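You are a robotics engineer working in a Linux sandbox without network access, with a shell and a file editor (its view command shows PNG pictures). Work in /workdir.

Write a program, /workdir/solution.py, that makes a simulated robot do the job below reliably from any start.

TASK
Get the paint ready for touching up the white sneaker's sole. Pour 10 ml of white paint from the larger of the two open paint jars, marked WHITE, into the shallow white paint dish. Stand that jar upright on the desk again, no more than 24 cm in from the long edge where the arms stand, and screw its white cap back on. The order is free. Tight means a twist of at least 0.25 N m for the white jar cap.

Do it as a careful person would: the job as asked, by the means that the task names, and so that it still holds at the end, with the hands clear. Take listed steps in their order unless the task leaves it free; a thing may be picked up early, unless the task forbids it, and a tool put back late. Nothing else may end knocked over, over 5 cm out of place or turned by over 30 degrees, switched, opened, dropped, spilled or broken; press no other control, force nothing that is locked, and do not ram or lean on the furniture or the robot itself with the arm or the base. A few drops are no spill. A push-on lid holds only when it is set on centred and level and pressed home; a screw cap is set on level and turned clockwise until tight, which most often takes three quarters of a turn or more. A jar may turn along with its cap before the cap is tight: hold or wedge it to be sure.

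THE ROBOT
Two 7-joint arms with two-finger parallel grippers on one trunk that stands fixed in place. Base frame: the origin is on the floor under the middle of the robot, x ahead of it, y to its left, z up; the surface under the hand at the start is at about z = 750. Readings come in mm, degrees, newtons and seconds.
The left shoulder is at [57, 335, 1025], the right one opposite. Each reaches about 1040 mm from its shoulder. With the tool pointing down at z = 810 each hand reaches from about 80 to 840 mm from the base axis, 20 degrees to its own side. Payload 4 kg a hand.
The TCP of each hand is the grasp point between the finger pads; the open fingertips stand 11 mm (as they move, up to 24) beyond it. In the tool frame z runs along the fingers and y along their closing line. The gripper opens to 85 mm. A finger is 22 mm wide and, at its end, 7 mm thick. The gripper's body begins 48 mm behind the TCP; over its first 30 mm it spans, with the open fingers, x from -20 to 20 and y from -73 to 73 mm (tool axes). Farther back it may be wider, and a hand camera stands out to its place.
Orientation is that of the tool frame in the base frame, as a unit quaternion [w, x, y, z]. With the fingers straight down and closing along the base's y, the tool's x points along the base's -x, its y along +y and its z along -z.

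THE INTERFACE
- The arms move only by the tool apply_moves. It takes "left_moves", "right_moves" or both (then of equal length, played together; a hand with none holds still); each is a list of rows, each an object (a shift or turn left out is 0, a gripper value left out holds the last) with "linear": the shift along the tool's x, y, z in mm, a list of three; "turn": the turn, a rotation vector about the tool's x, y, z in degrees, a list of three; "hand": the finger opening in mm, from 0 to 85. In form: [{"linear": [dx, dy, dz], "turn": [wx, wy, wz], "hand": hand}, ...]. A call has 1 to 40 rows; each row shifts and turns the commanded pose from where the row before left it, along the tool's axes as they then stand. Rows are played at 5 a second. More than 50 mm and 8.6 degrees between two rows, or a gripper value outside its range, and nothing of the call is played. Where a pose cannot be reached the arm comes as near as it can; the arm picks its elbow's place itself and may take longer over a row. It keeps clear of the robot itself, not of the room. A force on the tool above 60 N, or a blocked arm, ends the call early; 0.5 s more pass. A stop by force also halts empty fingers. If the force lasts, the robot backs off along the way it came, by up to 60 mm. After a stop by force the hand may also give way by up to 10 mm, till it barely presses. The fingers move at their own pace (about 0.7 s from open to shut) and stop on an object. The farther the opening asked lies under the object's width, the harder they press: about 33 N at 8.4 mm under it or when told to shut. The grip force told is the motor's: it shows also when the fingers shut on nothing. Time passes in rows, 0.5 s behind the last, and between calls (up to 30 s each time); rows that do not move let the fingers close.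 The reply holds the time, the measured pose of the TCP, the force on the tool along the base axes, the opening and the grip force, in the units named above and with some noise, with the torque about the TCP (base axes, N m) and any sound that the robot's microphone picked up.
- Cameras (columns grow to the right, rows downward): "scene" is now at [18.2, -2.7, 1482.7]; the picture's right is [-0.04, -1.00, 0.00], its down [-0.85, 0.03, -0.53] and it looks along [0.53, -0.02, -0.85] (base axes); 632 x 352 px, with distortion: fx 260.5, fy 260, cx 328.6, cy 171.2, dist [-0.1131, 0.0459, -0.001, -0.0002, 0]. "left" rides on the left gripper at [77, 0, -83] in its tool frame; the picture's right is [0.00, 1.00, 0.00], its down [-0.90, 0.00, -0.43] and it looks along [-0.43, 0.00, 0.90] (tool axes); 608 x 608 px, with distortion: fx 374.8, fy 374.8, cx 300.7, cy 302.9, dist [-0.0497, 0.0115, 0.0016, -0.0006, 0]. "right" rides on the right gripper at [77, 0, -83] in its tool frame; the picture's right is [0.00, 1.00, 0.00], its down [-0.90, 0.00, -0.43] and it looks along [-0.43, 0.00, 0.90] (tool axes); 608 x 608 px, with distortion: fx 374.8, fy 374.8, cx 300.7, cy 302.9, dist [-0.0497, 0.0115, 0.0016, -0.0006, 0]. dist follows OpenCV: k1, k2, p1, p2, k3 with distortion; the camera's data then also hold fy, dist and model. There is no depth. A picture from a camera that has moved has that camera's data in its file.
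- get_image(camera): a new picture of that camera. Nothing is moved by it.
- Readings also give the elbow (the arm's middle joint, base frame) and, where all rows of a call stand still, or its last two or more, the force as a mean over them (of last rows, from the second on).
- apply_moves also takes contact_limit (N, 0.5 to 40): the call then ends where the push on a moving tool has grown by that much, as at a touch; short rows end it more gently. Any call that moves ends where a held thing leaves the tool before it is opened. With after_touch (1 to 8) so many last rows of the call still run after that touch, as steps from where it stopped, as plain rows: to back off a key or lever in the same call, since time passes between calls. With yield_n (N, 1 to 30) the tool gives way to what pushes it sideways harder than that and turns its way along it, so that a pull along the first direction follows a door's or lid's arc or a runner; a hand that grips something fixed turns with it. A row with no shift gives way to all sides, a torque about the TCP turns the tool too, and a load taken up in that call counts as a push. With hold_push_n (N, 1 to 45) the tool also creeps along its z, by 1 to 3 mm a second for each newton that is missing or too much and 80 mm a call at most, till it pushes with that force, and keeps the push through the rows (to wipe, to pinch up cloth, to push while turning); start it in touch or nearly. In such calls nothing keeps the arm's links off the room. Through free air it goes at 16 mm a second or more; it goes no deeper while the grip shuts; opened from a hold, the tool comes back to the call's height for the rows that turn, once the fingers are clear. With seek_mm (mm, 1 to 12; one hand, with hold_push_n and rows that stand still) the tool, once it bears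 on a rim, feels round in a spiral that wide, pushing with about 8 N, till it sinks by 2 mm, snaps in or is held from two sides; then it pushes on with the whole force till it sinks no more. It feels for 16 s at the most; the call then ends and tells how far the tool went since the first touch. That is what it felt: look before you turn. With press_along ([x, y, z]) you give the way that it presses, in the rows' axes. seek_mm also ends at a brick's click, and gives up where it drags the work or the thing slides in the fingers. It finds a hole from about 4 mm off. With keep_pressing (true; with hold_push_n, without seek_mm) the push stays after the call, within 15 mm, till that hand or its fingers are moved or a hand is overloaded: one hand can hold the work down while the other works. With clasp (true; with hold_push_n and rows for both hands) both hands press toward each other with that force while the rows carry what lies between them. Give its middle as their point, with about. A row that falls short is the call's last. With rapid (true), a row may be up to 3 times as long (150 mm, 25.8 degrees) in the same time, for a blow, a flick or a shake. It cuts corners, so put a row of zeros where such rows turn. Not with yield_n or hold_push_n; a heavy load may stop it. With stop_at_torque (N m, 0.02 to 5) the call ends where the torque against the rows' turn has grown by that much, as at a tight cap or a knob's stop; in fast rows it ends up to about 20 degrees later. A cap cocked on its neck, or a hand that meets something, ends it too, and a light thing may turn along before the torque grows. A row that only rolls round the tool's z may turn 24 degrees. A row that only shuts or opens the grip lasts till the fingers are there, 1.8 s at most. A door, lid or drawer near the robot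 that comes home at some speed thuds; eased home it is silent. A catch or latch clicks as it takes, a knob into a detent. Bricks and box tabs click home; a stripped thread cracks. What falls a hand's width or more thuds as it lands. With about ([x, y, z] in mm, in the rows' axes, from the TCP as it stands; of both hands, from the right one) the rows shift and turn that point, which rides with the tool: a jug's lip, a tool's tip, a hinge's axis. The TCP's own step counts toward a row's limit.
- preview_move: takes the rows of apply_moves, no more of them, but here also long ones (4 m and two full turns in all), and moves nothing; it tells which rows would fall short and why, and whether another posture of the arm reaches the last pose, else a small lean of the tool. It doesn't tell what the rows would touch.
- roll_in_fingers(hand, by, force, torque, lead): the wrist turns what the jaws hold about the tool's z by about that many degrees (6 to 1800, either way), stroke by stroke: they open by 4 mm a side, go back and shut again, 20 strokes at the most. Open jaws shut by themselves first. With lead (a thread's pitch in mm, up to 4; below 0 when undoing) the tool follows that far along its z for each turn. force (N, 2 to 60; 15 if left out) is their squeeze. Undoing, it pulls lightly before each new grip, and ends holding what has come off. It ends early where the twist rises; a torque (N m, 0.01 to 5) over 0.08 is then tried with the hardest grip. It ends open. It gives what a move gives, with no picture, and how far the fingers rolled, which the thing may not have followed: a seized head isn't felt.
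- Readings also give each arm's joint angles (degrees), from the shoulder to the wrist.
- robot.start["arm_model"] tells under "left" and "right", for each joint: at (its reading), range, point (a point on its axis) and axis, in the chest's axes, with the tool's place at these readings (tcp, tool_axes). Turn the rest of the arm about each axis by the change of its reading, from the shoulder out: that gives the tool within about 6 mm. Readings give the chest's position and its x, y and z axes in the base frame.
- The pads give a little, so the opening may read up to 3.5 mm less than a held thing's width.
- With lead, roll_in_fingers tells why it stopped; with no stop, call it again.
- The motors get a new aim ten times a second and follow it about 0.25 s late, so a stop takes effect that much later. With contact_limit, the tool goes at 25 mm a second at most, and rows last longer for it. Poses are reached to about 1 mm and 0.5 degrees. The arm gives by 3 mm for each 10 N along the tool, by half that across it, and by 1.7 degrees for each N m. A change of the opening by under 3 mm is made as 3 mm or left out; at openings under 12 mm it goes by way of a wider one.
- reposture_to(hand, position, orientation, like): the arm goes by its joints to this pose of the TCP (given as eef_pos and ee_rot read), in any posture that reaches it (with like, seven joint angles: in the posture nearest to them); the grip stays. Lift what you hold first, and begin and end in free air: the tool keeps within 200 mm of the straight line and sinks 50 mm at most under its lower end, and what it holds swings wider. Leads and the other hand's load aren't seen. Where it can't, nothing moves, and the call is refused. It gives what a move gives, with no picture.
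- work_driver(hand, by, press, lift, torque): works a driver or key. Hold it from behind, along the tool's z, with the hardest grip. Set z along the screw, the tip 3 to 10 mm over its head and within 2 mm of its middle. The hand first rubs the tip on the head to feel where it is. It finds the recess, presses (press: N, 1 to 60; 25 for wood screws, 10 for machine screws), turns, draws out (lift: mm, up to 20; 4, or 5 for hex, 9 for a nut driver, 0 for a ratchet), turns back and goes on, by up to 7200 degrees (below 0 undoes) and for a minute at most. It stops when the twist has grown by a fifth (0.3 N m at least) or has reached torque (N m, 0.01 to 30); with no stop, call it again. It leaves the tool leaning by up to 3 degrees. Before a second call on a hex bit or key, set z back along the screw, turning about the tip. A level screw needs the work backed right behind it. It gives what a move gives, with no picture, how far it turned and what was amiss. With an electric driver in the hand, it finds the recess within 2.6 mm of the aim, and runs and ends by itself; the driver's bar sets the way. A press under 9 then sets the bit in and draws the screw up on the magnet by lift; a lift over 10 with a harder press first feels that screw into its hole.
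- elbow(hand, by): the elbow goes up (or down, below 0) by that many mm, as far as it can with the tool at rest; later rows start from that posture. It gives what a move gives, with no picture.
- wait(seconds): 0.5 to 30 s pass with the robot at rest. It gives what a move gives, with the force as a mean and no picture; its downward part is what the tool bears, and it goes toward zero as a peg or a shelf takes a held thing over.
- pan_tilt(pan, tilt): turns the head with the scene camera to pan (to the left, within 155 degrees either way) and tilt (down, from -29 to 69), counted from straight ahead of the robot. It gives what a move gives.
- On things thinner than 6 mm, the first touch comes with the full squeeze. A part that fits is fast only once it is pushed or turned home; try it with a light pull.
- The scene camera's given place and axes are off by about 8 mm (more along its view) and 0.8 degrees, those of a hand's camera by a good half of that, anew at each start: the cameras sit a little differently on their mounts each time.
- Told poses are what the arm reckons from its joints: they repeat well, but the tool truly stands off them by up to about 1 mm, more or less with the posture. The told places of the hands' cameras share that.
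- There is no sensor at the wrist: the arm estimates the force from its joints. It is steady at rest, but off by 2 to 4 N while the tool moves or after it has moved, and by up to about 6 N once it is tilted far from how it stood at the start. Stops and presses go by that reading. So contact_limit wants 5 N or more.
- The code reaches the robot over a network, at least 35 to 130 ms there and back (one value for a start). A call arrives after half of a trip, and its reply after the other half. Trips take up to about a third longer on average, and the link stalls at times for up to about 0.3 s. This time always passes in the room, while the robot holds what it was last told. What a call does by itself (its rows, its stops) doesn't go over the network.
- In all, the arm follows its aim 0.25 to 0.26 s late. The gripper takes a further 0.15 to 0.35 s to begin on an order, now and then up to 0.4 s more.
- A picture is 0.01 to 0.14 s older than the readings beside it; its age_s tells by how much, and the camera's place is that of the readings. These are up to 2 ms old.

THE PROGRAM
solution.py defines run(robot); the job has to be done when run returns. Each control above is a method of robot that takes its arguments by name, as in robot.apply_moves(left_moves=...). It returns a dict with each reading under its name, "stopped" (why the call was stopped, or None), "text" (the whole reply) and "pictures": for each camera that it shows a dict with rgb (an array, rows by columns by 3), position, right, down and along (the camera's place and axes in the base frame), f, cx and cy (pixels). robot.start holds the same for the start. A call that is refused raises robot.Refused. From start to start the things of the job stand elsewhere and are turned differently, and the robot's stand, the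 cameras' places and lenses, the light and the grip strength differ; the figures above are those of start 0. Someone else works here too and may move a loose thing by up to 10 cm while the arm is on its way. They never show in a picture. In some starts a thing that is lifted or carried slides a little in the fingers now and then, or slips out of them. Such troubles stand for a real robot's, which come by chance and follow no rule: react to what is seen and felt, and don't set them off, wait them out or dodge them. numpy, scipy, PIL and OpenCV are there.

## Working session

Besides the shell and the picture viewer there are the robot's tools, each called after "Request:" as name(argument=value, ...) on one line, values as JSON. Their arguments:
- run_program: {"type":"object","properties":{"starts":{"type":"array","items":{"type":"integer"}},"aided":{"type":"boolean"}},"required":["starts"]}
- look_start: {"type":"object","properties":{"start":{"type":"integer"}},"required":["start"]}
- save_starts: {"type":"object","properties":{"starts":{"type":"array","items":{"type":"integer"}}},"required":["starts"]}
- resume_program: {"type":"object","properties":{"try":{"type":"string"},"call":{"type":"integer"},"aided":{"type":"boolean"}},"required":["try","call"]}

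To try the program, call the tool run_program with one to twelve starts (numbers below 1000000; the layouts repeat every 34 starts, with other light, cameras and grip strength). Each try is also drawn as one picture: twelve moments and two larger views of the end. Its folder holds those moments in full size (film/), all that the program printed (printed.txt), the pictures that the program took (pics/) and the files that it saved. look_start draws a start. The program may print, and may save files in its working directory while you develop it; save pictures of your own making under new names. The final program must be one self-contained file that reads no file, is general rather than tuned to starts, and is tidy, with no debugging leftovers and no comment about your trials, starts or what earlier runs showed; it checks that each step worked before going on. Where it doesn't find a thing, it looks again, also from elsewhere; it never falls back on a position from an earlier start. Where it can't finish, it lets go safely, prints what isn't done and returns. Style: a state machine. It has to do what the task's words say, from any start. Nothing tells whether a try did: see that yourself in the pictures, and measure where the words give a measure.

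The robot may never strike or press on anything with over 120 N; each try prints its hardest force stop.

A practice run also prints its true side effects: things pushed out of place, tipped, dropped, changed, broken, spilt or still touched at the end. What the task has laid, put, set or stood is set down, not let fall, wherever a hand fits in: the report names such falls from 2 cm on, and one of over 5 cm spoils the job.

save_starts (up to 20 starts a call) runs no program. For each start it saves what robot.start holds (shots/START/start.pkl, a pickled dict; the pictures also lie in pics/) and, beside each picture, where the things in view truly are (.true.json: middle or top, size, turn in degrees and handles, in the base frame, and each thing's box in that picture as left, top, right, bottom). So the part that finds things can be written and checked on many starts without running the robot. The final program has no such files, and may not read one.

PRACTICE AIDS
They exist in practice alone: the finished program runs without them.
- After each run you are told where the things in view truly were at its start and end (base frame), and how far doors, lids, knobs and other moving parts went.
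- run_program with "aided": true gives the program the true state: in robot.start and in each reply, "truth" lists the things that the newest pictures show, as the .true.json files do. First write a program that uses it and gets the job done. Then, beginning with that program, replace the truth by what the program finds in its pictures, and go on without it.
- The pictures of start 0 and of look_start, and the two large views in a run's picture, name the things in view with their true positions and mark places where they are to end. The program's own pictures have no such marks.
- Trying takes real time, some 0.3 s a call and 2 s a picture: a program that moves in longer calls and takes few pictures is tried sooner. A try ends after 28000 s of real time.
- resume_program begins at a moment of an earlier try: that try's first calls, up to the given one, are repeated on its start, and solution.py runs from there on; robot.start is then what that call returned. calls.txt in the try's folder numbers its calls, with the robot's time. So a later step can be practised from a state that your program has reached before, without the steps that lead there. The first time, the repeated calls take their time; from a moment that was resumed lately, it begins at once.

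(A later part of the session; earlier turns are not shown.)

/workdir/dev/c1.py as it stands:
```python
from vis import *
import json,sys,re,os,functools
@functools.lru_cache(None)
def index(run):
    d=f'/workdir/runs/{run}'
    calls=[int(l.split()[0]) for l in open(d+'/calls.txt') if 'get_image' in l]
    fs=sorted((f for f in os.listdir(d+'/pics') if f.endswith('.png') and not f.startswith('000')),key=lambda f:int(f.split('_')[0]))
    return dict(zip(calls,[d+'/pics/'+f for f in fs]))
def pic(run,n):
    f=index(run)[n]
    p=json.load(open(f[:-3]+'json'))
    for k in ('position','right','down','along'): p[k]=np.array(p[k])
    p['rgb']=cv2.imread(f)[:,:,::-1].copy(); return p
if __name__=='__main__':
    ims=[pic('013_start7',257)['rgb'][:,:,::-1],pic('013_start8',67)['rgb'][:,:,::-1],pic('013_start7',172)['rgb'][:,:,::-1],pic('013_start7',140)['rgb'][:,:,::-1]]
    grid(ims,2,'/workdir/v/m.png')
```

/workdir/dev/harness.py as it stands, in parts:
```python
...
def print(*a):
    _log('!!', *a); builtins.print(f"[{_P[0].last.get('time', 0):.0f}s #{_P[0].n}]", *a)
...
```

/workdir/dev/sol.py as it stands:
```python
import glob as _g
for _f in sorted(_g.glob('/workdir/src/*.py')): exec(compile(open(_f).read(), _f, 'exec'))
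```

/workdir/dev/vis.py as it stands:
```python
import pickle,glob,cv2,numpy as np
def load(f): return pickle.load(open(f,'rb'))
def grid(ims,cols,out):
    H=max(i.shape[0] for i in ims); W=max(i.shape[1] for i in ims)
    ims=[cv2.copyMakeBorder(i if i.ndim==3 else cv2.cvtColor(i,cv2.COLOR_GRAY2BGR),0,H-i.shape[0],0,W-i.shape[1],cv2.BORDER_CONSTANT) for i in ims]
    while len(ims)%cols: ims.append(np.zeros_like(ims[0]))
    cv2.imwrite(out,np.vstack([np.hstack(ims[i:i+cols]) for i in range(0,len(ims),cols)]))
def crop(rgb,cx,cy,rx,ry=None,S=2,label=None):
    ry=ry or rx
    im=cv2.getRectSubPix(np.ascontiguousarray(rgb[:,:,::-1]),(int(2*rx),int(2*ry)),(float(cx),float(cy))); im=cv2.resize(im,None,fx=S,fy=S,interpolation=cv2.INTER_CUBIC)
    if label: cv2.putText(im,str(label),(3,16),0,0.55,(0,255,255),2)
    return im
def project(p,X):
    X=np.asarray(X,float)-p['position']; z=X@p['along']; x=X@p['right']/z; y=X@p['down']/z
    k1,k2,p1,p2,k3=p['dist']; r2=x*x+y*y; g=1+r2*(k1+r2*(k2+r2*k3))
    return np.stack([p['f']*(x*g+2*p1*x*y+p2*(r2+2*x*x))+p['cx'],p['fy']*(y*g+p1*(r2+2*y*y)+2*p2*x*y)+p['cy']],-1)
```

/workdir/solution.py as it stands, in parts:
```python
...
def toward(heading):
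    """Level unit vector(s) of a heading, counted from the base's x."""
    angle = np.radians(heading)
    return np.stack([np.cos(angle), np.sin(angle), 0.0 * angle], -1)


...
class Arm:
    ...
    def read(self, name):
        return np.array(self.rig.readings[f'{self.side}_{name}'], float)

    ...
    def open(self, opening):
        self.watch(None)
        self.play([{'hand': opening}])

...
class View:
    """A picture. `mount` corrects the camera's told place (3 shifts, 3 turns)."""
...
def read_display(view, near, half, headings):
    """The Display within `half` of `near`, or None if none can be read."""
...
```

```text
truly, at the end (base frame, mm): white paint jar middle [281.0, 171.0, 771.0], turned -49.0 degrees; white paint dish middle [300.0, -186.0, 764.0], turned 116.0 degrees; bare desk edge top [330.0, -125.0, 750.0], turned 180.0 degrees; white jar cap middle [281.0, 171.0, 789.0], turned -96.0 degrees; black jar cap middle [486.0, 172.0, 789.0], turned -90.0 degrees; small spray bottle middle [530.0, 520.0, 862.0], turned -150.0 degrees; black paint jar middle [486.0, 172.0, 771.0], turned -90.0 degrees; yellow jar cap middle [484.0, 96.0, 789.0], turned -90.0 degrees; yellow paint jar middle [484.0, 96.0, 771.0], turned -90.0 degrees; red jar cap middle [547.0, 116.0, 789.0], turned -90.0 degrees; sponge middle [520.0, 380.0, 766.0]; red paint jar middle [547.0, 116.0, 771.0], turned -90.0 degrees; water bottle middle [530.0, 670.0, 856.0], turned 180.0 degrees; green jar cap middle [610.0, 128.0, 789.0], turned -90.0 degrees; green paint jar middle [610.0, 128.0, 771.0], turned -90.0 degrees; left desk drawer middle [309.0, 435.0, 633.0], slid to 0.0 (shut 0.0, open 220.0)
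truly, parts that move: left desk drawer slides from 0 (shut) to 220 (open) mm: 0 at the start, 0 to 0 on the way, 0 at the end; middle desk drawer slides from 0 (shut) to 220 (open) mm: 0 at the start, 0 to 0 on the way, 0 at the end; kitchen scale tare button slides from 0 (shut) to 2 (open) mm: -0 at the start, -0 to -0 on the way, -0 at the end; eyelets drawer slides from 0 (shut) to 120 (open) mm: 0 at the start, 0 to 0 on the way, 0 at the end; right desk drawer slides from 0 (shut) to 220 (open) mm: 0 at the start, 0 to 0 on the way, 0 at the end; chalk drawer slides from 0 (shut) to 120 (open) mm: 0 at the start, 0 to 0 on the way, 0 at the end
Done: 13 g of paint are in the dish, and the jar is shut tight.

start 618: the program ran to its end; ended at 452 s after 302 calls; force stops 0; side effects: none; picture: runs/034_start618/film.png
truly, at the start (base frame, mm): white paint jar middle [405.0, 56.0, 771.0], turned 170.0 degrees; white paint dish middle [257.0, -196.0, 764.0], turned 51.0 degrees; bare desk edge top [330.0, -125.0, 750.0], turned -180.0 degrees; rinsing cup middle [496.0, -313.0, 793.0], turned 180.0 degrees; wax dauber middle [492.0, -392.0, 785.0], turned -180.0 degrees; yellow paint brush middle [484.0, -469.0, 837.0], turned -178.0 degrees; black jar cap middle [486.0, 172.0, 789.0], turned -90.0 degrees; red paint brush middle [485.0, -482.0, 838.0], turned 179.0 degrees; yellow jar cap middle [484.0, 96.0, 789.0], turned -90.0 degrees; red jar cap middle [547.0, 116.0, 789.0], turned -90.0 degrees; black paint jar middle [486.0, 172.0, 771.0], turned -90.0 degrees; brush pot middle [505.0, -475.0, 800.0], turned 180.0 degrees; yellow paint jar middle [484.0, 96.0, 771.0], turned -90.0 degrees; red paint jar middle [547.0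, 116.0, 771.0], turned -90.0 degrees; open wax tin middle [590.0, -445.0, 760.0], turned 180.0 degrees; folded cleaning cloth middle [555.0, -40.0, 753.0], its own corners [[617.0, 30.0, 751.0], [610.0, 31.0, 753.0], [611.0, 27.0, 754.0], [615.0, 23.0, 756.0]], 27% lying open
truly, at the end (base frame, mm): white paint jar middle [276.0, 169.0, 771.0], turned -48.0 degrees; white paint dish middle [257.0, -198.0, 764.0], turned 54.0 degrees; bare desk edge top [330.0, -125.0, 750.0], turned -180.0 degrees; white jar cap middle [276.0, 169.0, 789.0], turned -108.0 degrees; small spray bottle trigger middle [557.0, 535.0, 930.0], turned to -0.0 degrees (shut 0.0, open 20.0); black jar cap middle [486.0, 172.0, 789.0], turned -90.0 degrees; small spray bottle middle [530.0, 520.0, 862.0], turned -150.0 degrees; black paint jar middle [486.0, 172.0, 771.0], turned -90.0 degrees; yellow jar cap middle [484.0, 96.0, 789.0], turned -90.0 degrees; yellow paint jar middle [484.0, 96.0, 771.0], turned -90.0 degrees; red jar cap middle [547.0, 116.0, 789.0], turned -90.0 degrees; red paint jar middle [547.0, 116.0, 771.0], turned -90.0 degrees; sponge middle [520.0, 380.0, 766.0]; water bottle middle [530.0, 670.0, 856.0], turned -180.0 degrees; green jar cap middle [610.0, 128.0, 789.0], turned -90.0 degrees; green paint jar middle [610.0, 128.0, 771.0], turned -90.0 degrees
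truly, parts that move: left desk drawer slides from 0 (shut) to 220 (open) mm: 0 at the start, 0 to 0 on the way, 0 at the end; middle desk drawer slides from 0 (shut) to 220 (open) mm: 0 at the start, 0 to 0 on the way, 0 at the end; right desk drawer slides from 0 (shut) to 220 (open) mm: 0 at the start, 0 to 0 on the way, 0 at the end; kitchen scale tare button slides from 0 (shut) to 2 (open) mm: -0 at the start, -0 to -0 on the way, -0 at the end; eyelets drawer slides from 0 (shut) to 120 (open) mm: 0 at the start, 0 to 0 on the way, 0 at the end; small spray bottle trigger turns from 0 (shut) to 20 (open) degrees: -0 at the start, -0 to -0 on the way, -0 at the end; chalk drawer slides from 0 (shut) to 120 (open) mm: 0 at the start, 0 to 0 on the way, 0 at the end
POUR: the jar slipped in the fingers
STAND_JAR: the jar slipped in the fingers
Done: 12 g of paint are in the dish, and the jar is shut tight.

start 620: the program ran to its end; ended at 511 s after 359 calls; force stops 0; side effects: none; picture: runs/034_start620/film.png
truly, at the start (base frame, mm): white paint jar middle [408.0, -10.0, 771.0], turned -148.0 degrees; white paint dish middle [382.0, -356.0, 764.0], turned -14.0 degrees; bare desk edge top [330.0, -75.0, 750.0], turned -180.0 degrees; red paint brush middle [485.0, -432.0, 838.0], turned 179.0 degrees; yellow paint brush middle [484.0, -419.0, 837.0], turned -178.0 degrees; brush pot middle [505.0, -425.0, 800.0], turned 180.0 degrees; wax dauber middle [492.0, -342.0, 785.0], turned -180.0 degrees; rinsing cup middle [496.0, -263.0, 793.0], turned 180.0 degrees; open wax tin middle [590.0, -395.0, 760.0], turned 180.0 degrees; yellow jar cap middle [484.0, 146.0, 789.0], turned -90.0 degrees; white jar cap middle [330.0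, 130.0, 756.0], turned -180.0 degrees; yellow paint jar middle [484.0, 146.0, 771.0], turned -90.0 degrees; red jar cap middle [547.0, 166.0, 789.0], turned -90.0 degrees; folded cleaning cloth middle [555.0, 10.0, 753.0], its own corners [[617.0, 80.0, 751.0], [610.0, 81.0, 753.0], [611.0, 77.0, 754.0], [615.0, 73.0, 756.0]], 27% lying open; brown sneaker middle [630.0, -535.0, 801.0], turned -176.0 degrees; black jar cap middle [486.0, 222.0, 789.0], turned -90.0 degrees
truly, at the end (base frame, mm): white paint jar middle [276.0, 222.0, 771.0], turned 12.0 degrees; white paint dish middle [384.0, -355.0, 764.0], turned 15.0 degrees; bare desk edge top [330.0, -75.0, 750.0], turned -180.0 degrees; white jar cap middle [276.0, 222.0, 789.0], turned -99.0 degrees; black jar cap middle [486.0, 222.0, 789.0], turned -90.0 degrees; yellow jar cap middle [484.0, 146.0, 789.0], turned -90.0 degrees; black paint jar middle [486.0, 222.0, 771.0], turned -90.0 degrees; small spray bottle middle [530.0, 570.0, 862.0], turned -150.0 degrees; yellow paint jar middle [484.0, 146.0, 771.0], turned -90.0 degrees; red jar cap middle [547.0, 166.0, 789.0], turned -90.0 degrees; red paint jar middle [547.0, 166.0, 771.0], turned -90.0 degrees; sponge middle [520.0, 430.0, 766.0]; green jar cap middle [610.0, 178.0, 789.0], turned -90.0 degrees; green paint jar middle [610.0, 178.0, 771.0], turned -90.0 degrees; water bottle middle [530.0, 720.0, 856.0], turned -180.0 degrees; left desk drawer middle [309.0, 485.0, 633.0], slid to 0.0 (shut 0.0, open 220.0)
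truly, parts that move: left desk drawer slides from 0 (shut) to 220 (open) mm: 0 at the start, 0 to 0 on the way, 0 at the end; middle desk drawer slides from 0 (shut) to 220 (open) mm: 0 at the start, 0 to 0 on the way, 0 at the end; kitchen scale tare button slides from 0 (shut) to 2 (open) mm: -0 at the start, -0 to -0 on the way, -0 at the end; eyelets drawer slides from 0 (shut) to 120 (open) mm: 0 at the start, 0 to 0 on the way, 0 at the end; right desk drawer slides from 0 (shut) to 220 (open) mm: 0 at the start, 0 to 0 on the way, 0 at the end; chalk drawer slides from 0 (shut) to 120 (open) mm: 0 at the start, 0 to 0 on the way, 0 at the end; spare caps drawer slides from 0 (shut) to 120 (open) mm: 0 at the start, 0 to 0 on the way, 0 at the end
DISH_TO_SCALE: the dish slipped in the fingers
DISH_TO_SCALE: the dish slipped in the fingers
POUR: the jar slipped in the fingers
Done: 14 g of paint are in the dish, and the jar is shut tight.

start 623: the program ran to its end; ended at 388 s after 275 calls; force stops 0; side effects: none; picture: runs/034_start623/film.png
truly, at the start (base frame, mm): white paint jar middle [408.0, 182.0, 771.0], turned 120.0 degrees; white paint dish middle [356.0, -71.0, 764.0], turned -7.0 degrees; bare desk edge top [330.0, -125.0, 750.0], turned 180.0 degrees; folded cleaning cloth middle [555.0, -40.0, 753.0], its own corners [[617.0, 30.0, 751.0], [610.0, 30.0, 753.0], [611.0, 26.0, 754.0], [615.0, 23.0, 756.0]], 27% lying open; black jar cap middle [486.0, 172.0, 789.0], turned -90.0 degrees; yellow jar cap middle [484.0, 96.0, 789.0], turned -90.0 degrees; red jar cap middle [547.0, 116.0, 789.0], turned -90.0 degrees; black paint jar middle [486.0, 172.0, 771.0], turned -90.0 degrees; yellow paint jar middle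 [484.0, 96.0, 771.0], turned -90.0 degrees; green jar cap middle [610.0, 128.0, 789.0], turned -90.0 degrees; red paint jar middle [547.0, 116.0, 771.0], turned -90.0 degrees; sponge middle [520.0, 380.0, 766.0]; green paint jar middle [610.0, 128.0, 771.0], turned -90.0 degrees; rinsing cup middle [496.0, -313.0, 793.0], turned 180.0 degrees; power bank middle [743.0, -140.0, 758.0], turned 162.0 degrees; small spray bottle middle [530.0, 520.0, 862.0], turned -150.0 degrees
truly, at the end (base frame, mm): white paint jar middle [278.0, 169.0, 771.0], turned -75.0 degrees; white paint dish middle [356.0, -73.0, 764.0], turned -6.0 degrees; bare desk edge top [330.0, -125.0, 750.0], turned 180.0 degrees; white jar cap middle [278.0, 169.0, 789.0], turned -88.0 degrees; black jar cap middle [486.0, 172.0, 789.0], turned -90.0 degrees; small spray bottle middle [530.0, 520.0, 862.0], turned -150.0 degrees; black paint jar middle [486.0, 172.0, 771.0], turned -90.0 degrees; yellow jar cap middle [484.0, 96.0, 789.0], turned -90.0 degrees; yellow paint jar middle [484.0, 96.0, 771.0], turned -90.0 degrees; red jar cap middle [547.0, 116.0, 789.0], turned -90.0 degrees; red paint jar middle [547.0, 116.0, 771.0], turned -90.0 degrees; sponge middle [520.0, 380.0, 766.0]; water bottle middle [530.0, 670.0, 856.0], turned 180.0 degrees; green jar cap middle [610.0, 128.0, 789.0], turned -90.0 degrees; green paint jar middle [610.0, 128.0, 771.0], turned -90.0 degrees; left desk drawer middle [309.0, 435.0, 633.0], slid to 0.0 (shut 0.0, open 220.0)
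truly, parts that move: left desk drawer slides from 0 (shut) to 220 (open) mm: 0 at the start, 0 to 0 on the way, 0 at the end; middle desk drawer slides from 0 (shut) to 220 (open) mm: 0 at the start, 0 to 0 on the way, 0 at the end; kitchen scale tare button slides from 0 (shut) to 2 (open) mm: -0 at the start, -0 to -0 on the way, -0 at the end; eyelets drawer slides from 0 (shut) to 120 (open) mm: 0 at the start, 0 to 0 on the way, 0 at the end
Done: 12 g of paint are in the dish, and the jar is shut tight.

start 624: the program ran to its end; ended at 564 s after 406 calls; force stops 0; side effects: none; picture: runs/034_start624/film.png
truly, at the start (base frame, mm): white paint jar middle [359.0, -1.0, 771.0], turned -92.0 degrees; white paint dish middle [488.0, -207.0, 764.0], turned -120.0 degrees; bare desk edge top [380.0, -125.0, 750.0], turned 180.0 degrees; rinsing cup middle [546.0, -313.0, 793.0], turned 180.0 degrees; yellow paint brush middle [534.0, -469.0, 837.0], turned -178.0 degrees; red paint brush middle [534.0, -482.0, 838.0], turned 179.0 degrees; wax dauber middle [542.0, -392.0, 785.0], turned 180.0 degrees; brush pot middle [555.0, -475.0, 800.0], turned 180.0 degrees; black jar cap middle [536.0, 172.0, 789.0], turned -90.0 degrees; yellow jar cap middle [534.0, 96.0, 789.0], turned -90.0 degrees; red jar cap middle [597.0, 116.0, 789.0], turned -90.0 degrees; black paint jar middle [536.0, 172.0, 771.0], turned -90.0 degrees; yellow paint jar middle [534.0, 96.0, 771.0], turned -90.0 degrees; white jar cap middle [380.0, 80.0, 756.0], turned 180.0 degrees; open wax tin middle [640.0, -445.0, 760.0], turned 180.0 degrees; red paint jar middle [597.0, 116.0, 771.0], turned -90.0 degrees
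truly, at the end (base frame, mm): white paint jar middle [326.0, 170.0, 771.0], turned -77.0 degrees; white paint dish middle [487.0, -209.0, 764.0], turned -122.0 degrees; bare desk edge top [380.0, -125.0, 750.0], turned 180.0 degrees; white jar cap middle [326.0, 170.0, 789.0], turned -87.0 degrees; black jar cap middle [536.0, 172.0, 789.0], turned -90.0 degrees; yellow jar cap middle [534.0, 96.0, 789.0], turned -90.0 degrees; black paint jar middle [536.0, 172.0, 771.0], turned -90.0 degrees; yellow paint jar middle [534.0, 96.0, 771.0], turned -90.0 degrees; small spray bottle middle [580.0, 520.0, 862.0], turned -150.0 degrees; red jar cap middle [597.0, 116.0, 789.0], turned -90.0 degrees; red paint jar middle [597.0, 116.0, 771.0], turned -90.0 degrees; sponge middle [570.0, 380.0, 766.0]; green jar cap middle [660.0, 128.0, 789.0], turned -90.0 degrees; water bottle middle [580.0, 670.0, 856.0], turned 180.0 degrees; green paint jar middle [660.0, 128.0, 771.0], turned -90.0 degrees; left desk drawer middle [359.0, 435.0, 633.0], slid to 0.0 (shut 0.0, open 220.0)
truly, parts that move: left desk drawer slides from 0 (shut) to 220 (open) mm: 0 at the start, 0 to 0 on the way, 0 at the end; middle desk drawer slides from 0 (shut) to 220 (open) mm: 0 at the start, 0 to 0 on the way, 0 at the end; right desk drawer slides from 0 (shut) to 220 (open) mm: 0 at the start, 0 to 0 on the way, 0 at the end; kitchen scale tare button slides from 0 (shut) to 2 (open) mm: -0 at the start, -0 to -0 on the way, -0 at the end; spare caps drawer slides from 0 (shut) to 120 (open) mm: 0 at the start, 0 to 0 on the way, 0 at the end; eyelets drawer slides from 0 (shut) to 120 (open) mm: 0 at the start, 0 to 0 on the way, 0 at the end; chalk drawer slides from 0 (shut) to 120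 (open) mm: 0 at the start, 0 to 0 on the way, 0 at the end
DISH_TO_SCALE: the dish slipped in the fingers
POUR: the jar slipped in the fingers
POUR: the jar slipped in the fingers
STAND_JAR: the jar slipped in the fingers
DISH_HOME: the dish slipped in the fingers
Done: 12 g of paint are in the dish, and the jar is shut tight.

start 627: the program ran to its end; ended at 733 s after 525 calls; force stops 0; side effects: none; picture: runs/034_start627/film.png
truly, at the start (base frame, mm): white paint jar middle [359.0, -85.0, 771.0], turned -138.0 degrees; white paint dish middle [486.0, -196.0, 764.0], turned 175.0 degrees; bare desk edge top [380.0, -125.0, 750.0], turned 180.0 degrees; red paint brush middle [534.0, -482.0, 838.0], turned 179.0 degrees; yellow paint brush middle [534.0, -469.0, 837.0], turned -178.0 degrees; brush pot middle [555.0, -475.0, 800.0], turned 180.0 degrees; yellow jar cap middle [534.0, 96.0, 789.0], turned -90.0 degrees; black jar cap middle [536.0, 172.0, 789.0], turned -90.0 degrees; wax dauber middle [542.0, -392.0, 785.0], turned 180.0 degrees; yellow paint jar middle [534.0, 96.0, 771.0], turned -90.0 degrees; red jar cap middle [597.0, 116.0, 789.0], turned -90.0 degrees; white jar cap middle [380.0, 80.0, 756.0], turned 180.0 degrees; black paint jar middle [536.0, 172.0, 771.0], turned -90.0 degrees; rinsing cup middle [546.0, -313.0, 793.0], turned 180.0 degrees; open wax tin middle [640.0, -445.0, 760.0], turned 180.0 degrees; red paint jar middle [597.0, 116.0, 771.0], turned -90.0 degrees
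truly, at the end (base frame, mm): white paint jar middle [367.0, 75.0, 771.0], turned -139.0 degrees; white paint dish middle [489.0, -194.0, 764.0], turned -173.0 degrees; bare desk edge top [380.0, -125.0, 750.0], turned 180.0 degrees; white jar cap middle [367.0, 75.0, 789.0], turned -92.0 degrees; black jar cap middle [536.0, 172.0, 789.0], turned -90.0 degrees; yellow jar cap middle [534.0, 96.0, 789.0], turned -90.0 degrees; black paint jar middle [536.0, 172.0, 771.0], turned -90.0 degrees; yellow paint jar middle [534.0, 96.0, 771.0], turned -90.0 degrees; small spray bottle middle [580.0, 520.0, 862.0], turned -150.0 degrees; red jar cap middle [597.0, 116.0, 789.0], turned -90.0 degrees; red paint jar middle [597.0, 116.0, 771.0], turned -90.0 degrees; sponge middle [570.0, 380.0, 766.0]; green jar cap middle [660.0, 128.0, 789.0], turned -90.0 degrees; water bottle middle [580.0, 670.0, 856.0], turned 180.0 degrees; green paint jar middle [660.0, 128.0, 771.0], turned -90.0 degrees; left desk drawer middle [359.0, 435.0, 633.0], slid to 0.0 (shut 0.0, open 220.0)
truly, parts that move: left desk drawer slides from 0 (shut) to 220 (open) mm: 0 at the start, 0 to 0 on the way, 0 at the end; middle desk drawer slides from 0 (shut) to 220 (open) mm: 0 at the start, 0 to 0 on the way, 0 at the end; right desk drawer slides from 0 (shut) to 220 (open) mm: 0 at the start, 0 to 0 on the way, 0 at the end; kitchen scale tare button slides from 0 (shut) to 2 (open) mm: -0 at the start, -0 to -0 on the way, -0 at the end; eyelets drawer slides from 0 (shut) to 120 (open) mm: 0 at the start, 0 to 0 on the way, 0 at the end; spare caps drawer slides from 0 (shut) to 120 (open) mm: 0 at the start, 0 to 0 on the way, 0 at the end; chalk drawer slides from 0 (shut) to 120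 (open) mm: 0 at the start, 0 to 0 on the way, 0 at the end; heel pads drawer slides from 0 (shut) to 120 (open) mm: 0 at the start, 0 to 0 on the way, 0 at the end
DISH_TO_SCALE: the dish slipped in the fingers
POUR: the jar slipped in the fingers
POUR: the jar slipped in the fingers
STAND_JAR: the jar slipped in the fingers
DISH_HOME: the dish slipped in the fingers
FETCH_CAP: the cap slipped in the fingers
STAND_JAR: the jar slipped in the fingers
STAND_JAR: the jar slipped in the fingers
Done: 12 g of paint are in the dish, and the jar is shut tight.

start 630: the program ran to its end; ended at 380 s after 258 calls; force stops 0; side effects: none; picture: runs/034_start630/film.png
truly, at the start (base frame, mm): white paint jar middle [330.0, -141.0, 771.0], turned -129.0 degrees; white paint dish middle [390.0, -259.0, 764.0], turned -165.0 degrees; bare desk edge top [330.0, -125.0, 750.0], turned -180.0 degrees; red paint brush middle [485.0, -482.0, 838.0], turned 179.0 degrees; yellow paint brush middle [484.0, -469.0, 837.0], turned -178.0 degrees; yellow jar cap middle [484.0, 96.0, 789.0], turned -90.0 degrees; white jar cap middle [330.0, 80.0, 756.0], turned -180.0 degrees; yellow paint jar middle [484.0, 96.0, 771.0], turned -90.0 degrees; brush pot middle [505.0, -475.0, 800.0], turned 180.0 degrees; black jar cap middle [486.0, 172.0, 789.0], turned -90.0 degrees; wax dauber middle [492.0, -392.0, 785.0], turned -180.0 degrees; red jar cap middle [547.0, 116.0, 789.0], turned -90.0 degrees; rinsing cup middle [496.0, -313.0, 793.0], turned 180.0 degrees; black paint jar middle [486.0, 172.0, 771.0], turned -90.0 degrees; red paint jar middle [547.0, 116.0, 771.0], turned -90.0 degrees; folded cleaning cloth middle [555.0, -40.0, 753.0], its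 own corners [[617.0, 30.0, 751.0], [610.0, 31.0, 753.0], [611.0, 27.0, 754.0], [615.0, 23.0, 756.0]], 27% lying open
truly, at the end (base frame, mm): white paint jar middle [272.0, 170.0, 771.0], turned -134.0 degrees; white paint dish middle [390.0, -260.0, 764.0], turned -165.0 degrees; bare desk edge top [330.0, -125.0, 750.0], turned -180.0 degrees; white jar cap middle [272.0, 170.0, 789.0], turned -84.0 degrees; black jar cap middle [486.0, 172.0, 789.0], turned -90.0 degrees; small spray bottle middle [530.0, 520.0, 862.0], turned -150.0 degrees; black paint jar middle [486.0, 172.0, 771.0], turned -90.0 degrees; yellow jar cap middle [484.0, 96.0, 789.0], turned -90.0 degrees; yellow paint jar middle [484.0, 96.0, 771.0], turned -90.0 degrees; red jar cap middle [547.0, 116.0, 789.0], turned -90.0 degrees; red paint jar middle [547.0, 116.0, 771.0], turned -90.0 degrees; sponge middle [520.0, 380.0, 766.0]; water bottle middle [530.0, 670.0, 856.0], turned -180.0 degrees; green jar cap middle [610.0, 128.0, 789.0], turned -90.0 degrees; green paint jar middle [610.0, 128.0, 771.0], turned -90.0 degrees; left desk drawer middle [309.0, 435.0, 633.0], slid to 0.0 (shut 0.0, open 220.0)
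truly, parts that move: left desk drawer slides from 0 (shut) to 220 (open) mm: 0 at the start, 0 to 0 on the way, 0 at the end; middle desk drawer slides from 0 (shut) to 220 (open) mm: 0 at the start, 0 to 0 on the way, 0 at the end; kitchen scale tare button slides from 0 (shut) to 2 (open) mm: -0 at the start, -0 to -0 on the way, -0 at the end; eyelets drawer slides from 0 (shut) to 120 (open) mm: 0 at the start, 0 to 0 on the way, 0 at the end; right desk drawer slides from 0 (shut) to 220 (open) mm: 0 at the start, 0 to 0 on the way, 0 at the end; chalk drawer slides from 0 (shut) to 120 (open) mm: 0 at the start, 0 to 0 on the way, 0 at the end; spare caps drawer slides from 0 (shut) to 120 (open) mm: 0 at the start, 0 to 0 on the way, 0 at the end
Done: 12 g of paint are in the dish, and the jar is shut tight.

start 632: the program ran to its end; ended at 620 s after 438 calls; force stops 0; side effects: none; picture: runs/034_start632/film.png
truly, at the start (base frame, mm): white paint jar middle [449.0, -34.0, 771.0], turned -131.0 degrees; white paint dish middle [307.0, -156.0, 764.0], turned -43.0 degrees; bare desk edge top [380.0, -125.0, 750.0], turned 180.0 degrees; yellow jar cap middle [534.0, 96.0, 789.0], turned -90.0 degrees; yellow paint brush middle [534.0, -469.0, 837.0], turned -178.0 degrees; red paint brush middle [534.0, -482.0, 838.0], turned 179.0 degrees; black jar cap middle [536.0, 172.0, 789.0], turned -90.0 degrees; rinsing cup middle [546.0, -313.0, 793.0], turned 180.0 degrees; yellow paint jar middle [534.0, 96.0, 771.0], turned -90.0 degrees; red jar cap middle [597.0, 116.0, 789.0], turned -90.0 degrees; white jar cap middle [380.0, 80.0, 756.0], turned 180.0 degrees; black paint jar middle [536.0, 172.0, 771.0], turned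 -90.0 degrees; wax dauber middle [542.0, -392.0, 785.0], turned 180.0 degrees; red paint jar middle [597.0, 116.0, 771.0], turned -90.0 degrees; brush pot middle [555.0, -475.0, 800.0], turned 180.0 degrees; green jar cap middle [660.0, 128.0, 789.0], turned -90.0 degrees
truly, at the end (base frame, mm): white paint jar middle [320.0, 171.0, 771.0], turned 73.0 degrees; white paint dish middle [306.0, -157.0, 764.0], turned -84.0 degrees; bare desk edge top [380.0, -125.0, 750.0], turned 180.0 degrees; white jar cap middle [320.0, 171.0, 789.0], turned -96.0 degrees; black jar cap middle [536.0, 172.0, 789.0], turned -90.0 degrees; yellow jar cap middle [534.0, 96.0, 789.0], turned -90.0 degrees; black paint jar middle [536.0, 172.0, 771.0], turned -90.0 degrees; yellow paint jar middle [534.0, 96.0, 771.0], turned -90.0 degrees; small spray bottle middle [580.0, 520.0, 862.0], turned -150.0 degrees; red jar cap middle [597.0, 116.0, 789.0], turned -90.0 degrees; red paint jar middle [597.0, 116.0, 771.0], turned -90.0 degrees; sponge middle [570.0, 380.0, 766.0]; green jar cap middle [660.0, 128.0, 789.0], turned -90.0 degrees; water bottle middle [580.0, 670.0, 856.0], turned 180.0 degrees; green paint jar middle [660.0, 128.0, 771.0], turned -90.0 degrees; left desk drawer middle [359.0, 435.0, 633.0], slid to 0.0 (shut 0.0, open 220.0)
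truly, parts that move: left desk drawer slides from 0 (shut) to 220 (open) mm: 0 at the start, 0 to 0 on the way, 0 at the end; middle desk drawer slides from 0 (shut) to 220 (open) mm: 0 at the start, 0 to 0 on the way, 0 at the end; right desk drawer slides from 0 (shut) to 220 (open) mm: 0 at the start, 0 to 0 on the way, 0 at the end; kitchen scale tare button slides from 0 (shut) to 2 (open) mm: -0 at the start, -0 to -0 on the way, -0 at the end
DISH_TO_SCALE: the dish slipped in the fingers
DISH_TO_SCALE: the dish slipped in the fingers
POUR: the jar slipped in the fingers
POUR: the jar slipped in the fingers
POUR: the jar slipped in the fingers
STAND_JAR: the jar slipped in the fingers
Done: 12 g of paint are in the dish, and the jar is shut tight.

start 638: the program ran to its end; ended at 550 s after 404 calls; force stops 0; side effects: none; picture: runs/034_start638/film.png
truly, at the start (base frame, mm): white paint jar middle [305.0, 74.0, 771.0], turned 170.0 degrees; white paint dish middle [401.0, -9.0, 764.0], turned -103.0 degrees; bare desk edge top [380.0, -75.0, 750.0], turned 180.0 degrees; black jar cap middle [536.0, 222.0, 789.0], turned -90.0 degrees; yellow jar cap middle [534.0, 146.0, 789.0], turned -90.0 degrees; black paint jar middle [536.0, 222.0, 771.0], turned -90.0 degrees; red jar cap middle [597.0, 166.0, 789.0], turned -90.0 degrees; yellow paint jar middle [534.0, 146.0, 771.0], turned -90.0 degrees; red paint jar middle [597.0, 166.0, 771.0], turned -90.0 degrees; green jar cap middle [660.0, 178.0, 789.0], turned -90.0 degrees; white jar cap middle [380.0, 130.0, 756.0], turned 180.0 degrees; green paint jar middle [660.0, 178.0, 771.0], turned -90.0 degrees; sponge middle [570.0, 430.0, 766.0]; rinsing cup middle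 [546.0, -263.0, 793.0], turned 180.0 degrees; left sunflower sneaker middle [740.0, 300.0, 801.0], turned -172.0 degrees; mixing cup middle [735.0, 188.0, 773.0], turned 180.0 degrees
truly, at the end (base frame, mm): white paint jar middle [326.0, 221.0, 771.0], turned 134.0 degrees; white paint dish middle [401.0, -9.0, 764.0], turned -101.0 degrees; bare desk edge top [380.0, -75.0, 750.0], turned 180.0 degrees; white jar cap middle [326.0, 221.0, 789.0], turned -93.0 degrees; black jar cap middle [536.0, 222.0, 789.0], turned -90.0 degrees; yellow jar cap middle [534.0, 146.0, 789.0], turned -90.0 degrees; black paint jar middle [536.0, 222.0, 771.0], turned -90.0 degrees; yellow paint jar middle [534.0, 146.0, 771.0], turned -90.0 degrees; red jar cap middle [597.0, 166.0, 789.0], turned -90.0 degrees; small spray bottle middle [580.0, 570.0, 862.0], turned -150.0 degrees; red paint jar middle [597.0, 166.0, 771.0], turned -90.0 degrees; green jar cap middle [660.0, 178.0, 789.0], turned -90.0 degrees; sponge middle [570.0, 430.0, 766.0]; green paint jar middle [660.0, 178.0, 771.0], turned -90.0 degrees; folded cleaning cloth middle [605.0, 10.0, 753.0], its own corners [[667.0, 80.0, 751.0], [660.0, 80.0, 753.0], [661.0, 76.0, 754.0], [665.0, 73.0, 756.0]], 27% lying open; left desk drawer middle [359.0, 485.0, 633.0], slid to 0.0 (shut 0.0, open 220.0)
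truly, parts that move: left desk drawer slides from 0 (shut) to 220 (open) mm: 0 at the start, 0 to 0 on the way, 0 at the end; middle desk drawer slides from 0 (shut) to 220 (open) mm: 0 at the start, 0 to 0 on the way, 0 at the end; small spray bottle trigger turns from 0 (shut) to 20 (open) degrees: -0 at the start, -0 to -0 on the way, -0 at the end; right desk drawer slides from 0 (shut) to 220 (open) mm: 0 at the start, 0 to 0 on the way, 0 at the end; kitchen scale tare button slides from 0 (shut) to 2 (open) mm: -0 at the start, -0 to -0 on the way, -0 at the end; spare caps drawer slides from 0 (shut) to 120 (open) mm: 0 at the start, 0 to 0 on the way, 0 at the end; eyelets drawer slides from 0 (shut) to 120 (open) mm: 0 at the start, 0 to 0 on the way, 0 at the end; chalk drawer slides from 0 (shut) to 120 (open) mm: 0 at the start, 0 to 0 on the way, 0 at the end
DISH_TO_SCALE: the dish slipped in the fingers
DISH_TO_SCALE: the dish slipped in the fingers
POUR: the jar slipped in the fingers
STAND_JAR: the jar slipped in the fingers
STAND_JAR: the jar slipped in the fingers
DISH_HOME: the dish slipped in the fingers
Done: 12 g of paint are in the dish, and the jar is shut tight.
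```

```bash
cd /workdir/dev && cp ../solution.py solution_034.py && cat > t17.py <<'E'
import sys
from c1 import *
from sol import *
def weighings(run):
    I=index(run); T={int(l.split()[0]):float(l.split()[1]) for l in open(f'/workdir/runs/{run}/calls.txt')}
    out=[]; disp=None
    for n in sorted(I):
        f=I[n]; p=json.load(open(f[:-3]+'json'))
        if not (p['position'][1]<-560 and p['position'][2]<985 and p['position'][0]>520): continue
        p=pic(run,n); v=View(p,np.zeros(6))
        along=np.array(p['along']); pitch=np.degrees(np.arctan2(-along[2],along@toward(-100.)))-25.4
        if disp is None:
            disp=read_display(v,np.array([p['position'][0]-70,p['position'][1]+30,768.]),(50,70),range(-9,10,3))
            if disp is None: continue
        d=read_display(v,disp.at,(14,18),[disp.heading])
        out.append((T[n],round(105-pitch),d.grams if d else None))
    return out
if __name__=='__main__':
    for run in sys.argv[1:]:
        w=weighings(run); print(run,' '.join(f'{"| " if i and t-w[i-1][0]>10 else ""}{a}:{g}' for i,(t,a,g) in enumerate(w)))
E
python3 t17.py 034_start620 034_start616 034_start612 034_start614 034_start618 034_start623 034_start624 034_start627 034_start630 034_start632 034_start638 034_start517
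python3 - <<'E'
from c1 import *
END={517:((277,219),(259,-292)),612:((367,69),(398,-77)),614:((271,217),(405,-93)),616:((281,171),(300,-186)),618:((276,169),(257,-198)),620:((276,222),(384,-355)),623:((278,169),(356,-73)),624:((326,170),(487,-209)),627:((367,75),(489,-194)),630:((272,170),(390,-260)),632:((320,171),(306,-157)),638:((326,221),(401,-9))}
ims=[]
for s,(j,d) in END.items():
    run=f'034_start{s}'; P=[pic(run,n) for n in sorted(index(run))[-8:]]
    for X in (np.array([*j,780.]),np.array([*d,770.])):
        p=min(P,key=lambda p:np.linalg.norm(np.array(project(p,X))-(304,270)))
        u=project(p,X); ims.append(crop(p['rgb'],u[0],u[1],75,S=1.6,label=s))
grid(ims,6,'../v/m.png')
E
```

```text
034_start620 22:18 22:18 24:18 26:18 28:18 30:18 22:18 32:18 36:18 40:18 44:18 48:18 52:18 56:20 56:21 56:22 56:22 60:21 64:24 64:26 64:26 66:27 66:28 66:28 67:28 68:29 68:29 69:29 70:30 22:32 | 65:32 65:32
034_start616 22:18 22:18 24:18 26:18 28:18 30:18 22:18 32:18 36:18 40:18 44:18 48:18 52:20 52:21 52:22 52:23 52:23 54:24 54:24 56:25 56:26 56:26 58:27 58:27 59:28 59:28 60:28 61:29 61:30 22:31 | 55:30 55:30
034_start612 22:18 22:18 24:18 26:18 28:18 30:18 22:18 32:18 36:18 40:18 44:18 48:20 48:22 48:23 48:23 50:23 52:24 52:25 52:26 52:26 54:27 54:27 55:28 55:28 56:29 56:30 22:30 | 17:29 17:None
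034_start614 22:18 22:18 24:18 26:18 28:18 30:18 22:18 32:18 36:18 40:18 44:18 48:18 52:18 56:20 56:21 56:22 56:23 56:23 58:23 60:24 60:25 60:25 62:26 62:27 62:27 63:27 64:28 64:29 64:29 64:29 66:30 22:30 | 73:30 73:None
034_start618 22:18 22:18 24:18 26:18 28:18 30:18 22:18 32:18 36:18 40:18 44:18 48:18 52:21 52:23 52:23 54:24 54:25 54:26 54:27 54:27 55:27 56:26 58:27 58:27 59:28 59:28 60:28 61:29 61:30 | 55:31 55:31
034_start623 22:18 22:18 24:18 26:18 28:18 30:18 22:18 31:18 36:None 40:18 44:18 48:18 52:18 56:19 56:20 56:21 56:21 60:23 60:24 60:25 60:25 62:25 64:26 64:27 64:28 64:28 65:28 66:29 66:29 67:30 22:29 67:29 68:30 22:30 | 17:30 17:30
034_start624 22:18 22:18 24:18 26:18 28:18 30:18 22:18 32:18 36:18 40:18 44:18 48:18 52:20 52:22 52:23 52:23 54:24 54:25 54:25 56:26 56:27 56:27 57:27 58:28 58:29 58:29 59:30 22:30 | 7:None 8:None
034_start627 22:18 22:18 24:18 26:18 28:18 30:18 22:18 32:18 36:18 40:18 44:18 48:18 52:18 57:20 56:21 56:22 56:23 56:23 58:23 60:24 60:25 60:26 60:26 62:26 64:27 64:28 64:29 63:29 65:29 66:30 22:29 66:29 67:30 22:30 | 7:None 7:None
034_start630 22:18 22:18 24:18 26:18 28:18 30:18 22:18 32:18 36:18 40:18 44:18 48:19 48:19 52:22 52:23 52:24 52:24 54:25 54:26 54:26 56:27 56:28 56:28 57:28 58:29 58:30 22:29 58:30 22:30
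034_start632 22:18 22:18 24:18 26:18 28:18 30:18 22:18 32:18 36:18 40:18 44:18 48:18 52:19 52:20 52:20 56:22 56:23 56:24 56:24 58:25 58:25 60:26 60:27 60:27 61:28 61:28 62:29 62:29 63:29 64:30 | 28:30 28:30
034_start638 22:18 22:None 24:18 26:18 28:18 30:18 22:18 31:18 36:18 40:18 44:18 48:18 52:19 52:20 52:20 56:22 56:23 56:24 56:25 56:25 58:26 58:26 60:27 60:None 61:28 61:29 61:None 62:None 63:29 63:30 22:30 | 17:None 17:None
034_start517 22:18 22:18 24:18 26:18 28:18 30:18 22:18 32:18 36:18 40:18 44:18 48:19 48:20 48:21 48:21 52:22 52:24 52:25 52:25 54:25 56:26 56:27 56:28 56:28 56:28 58:29 58:30 22:30 | -5:30 -5:30
```

View /workdir/v/m.png

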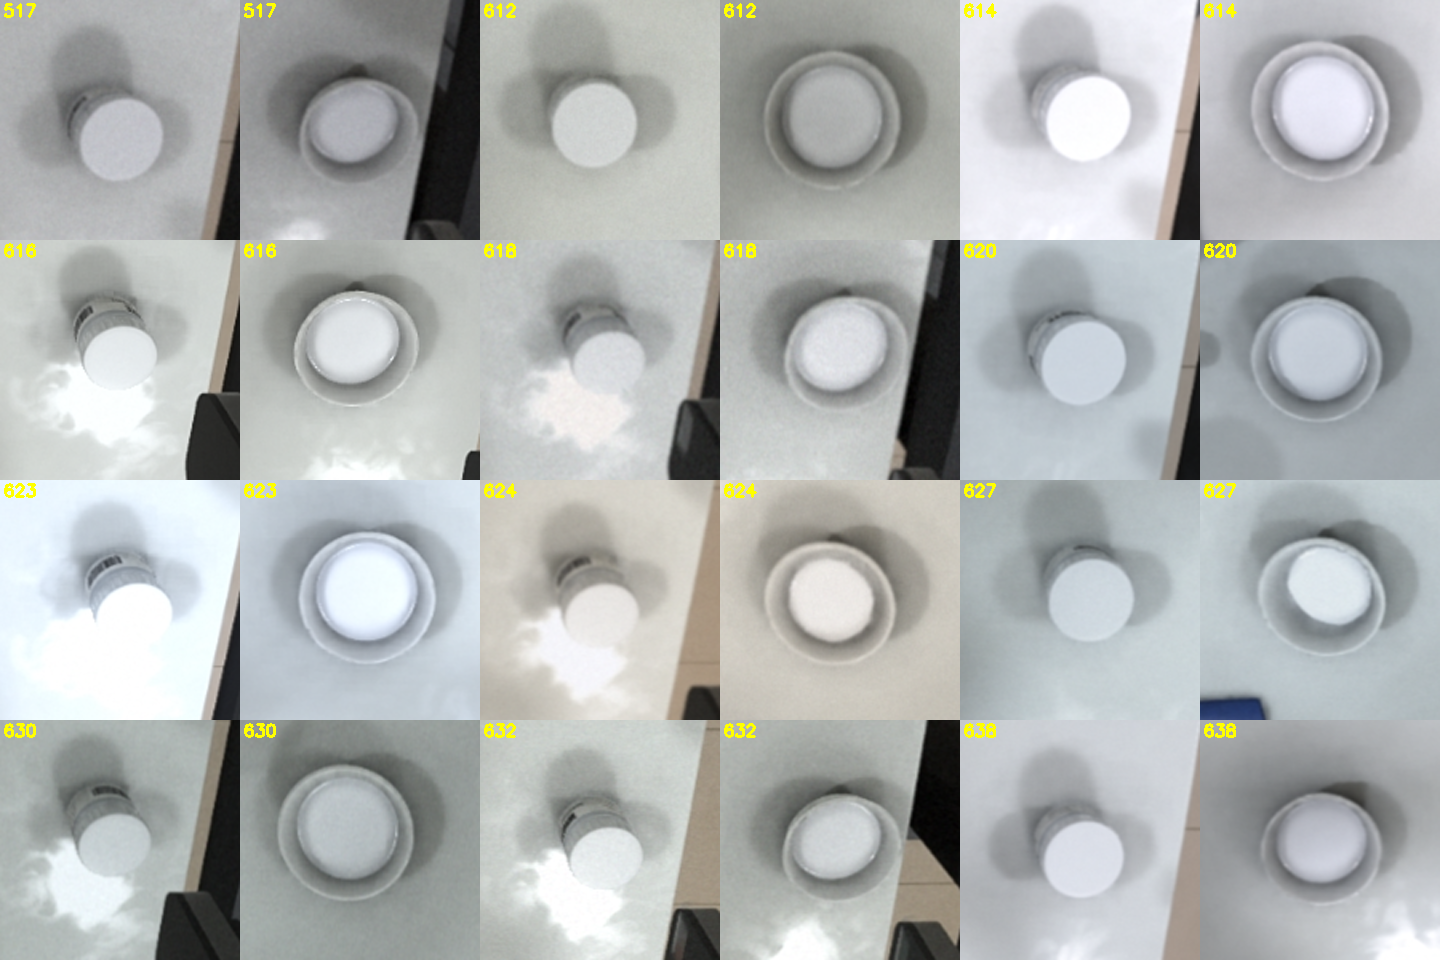

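```bash
cd /workdir && cmp solution.py runs/034_start638/solution.py && echo same-as-run; grep -nE "\bopen\(|np\.load|imread|imwrite|pickle|truth|TODO|debug|start [0-9]|trial" solution.py; grep -n "print(" solution.py; awk 'length>100' solution.py | wc -l; python3 -c "import ast;ast.parse(open('solution.py').read());print('ok')"; grep -l slipped runs/034_*/printed.txt | wc -l
```

```text
same-as-run
258:    def open(self, opening):
844:        self.right.open(opening)
1081:            self.left.open(70.0)
1100:        self.right.open(52.0)
885:                print(f'While getting clear: {trouble}')
1187:            print('Not done:', '; '.join(job.undone()))
1192:            print(f'{state.name}: {trouble}')
1198:    print(f'Done: {job.grams - job.tare} g of paint are in the dish, and the jar is shut tight.')
0
ok
7
```

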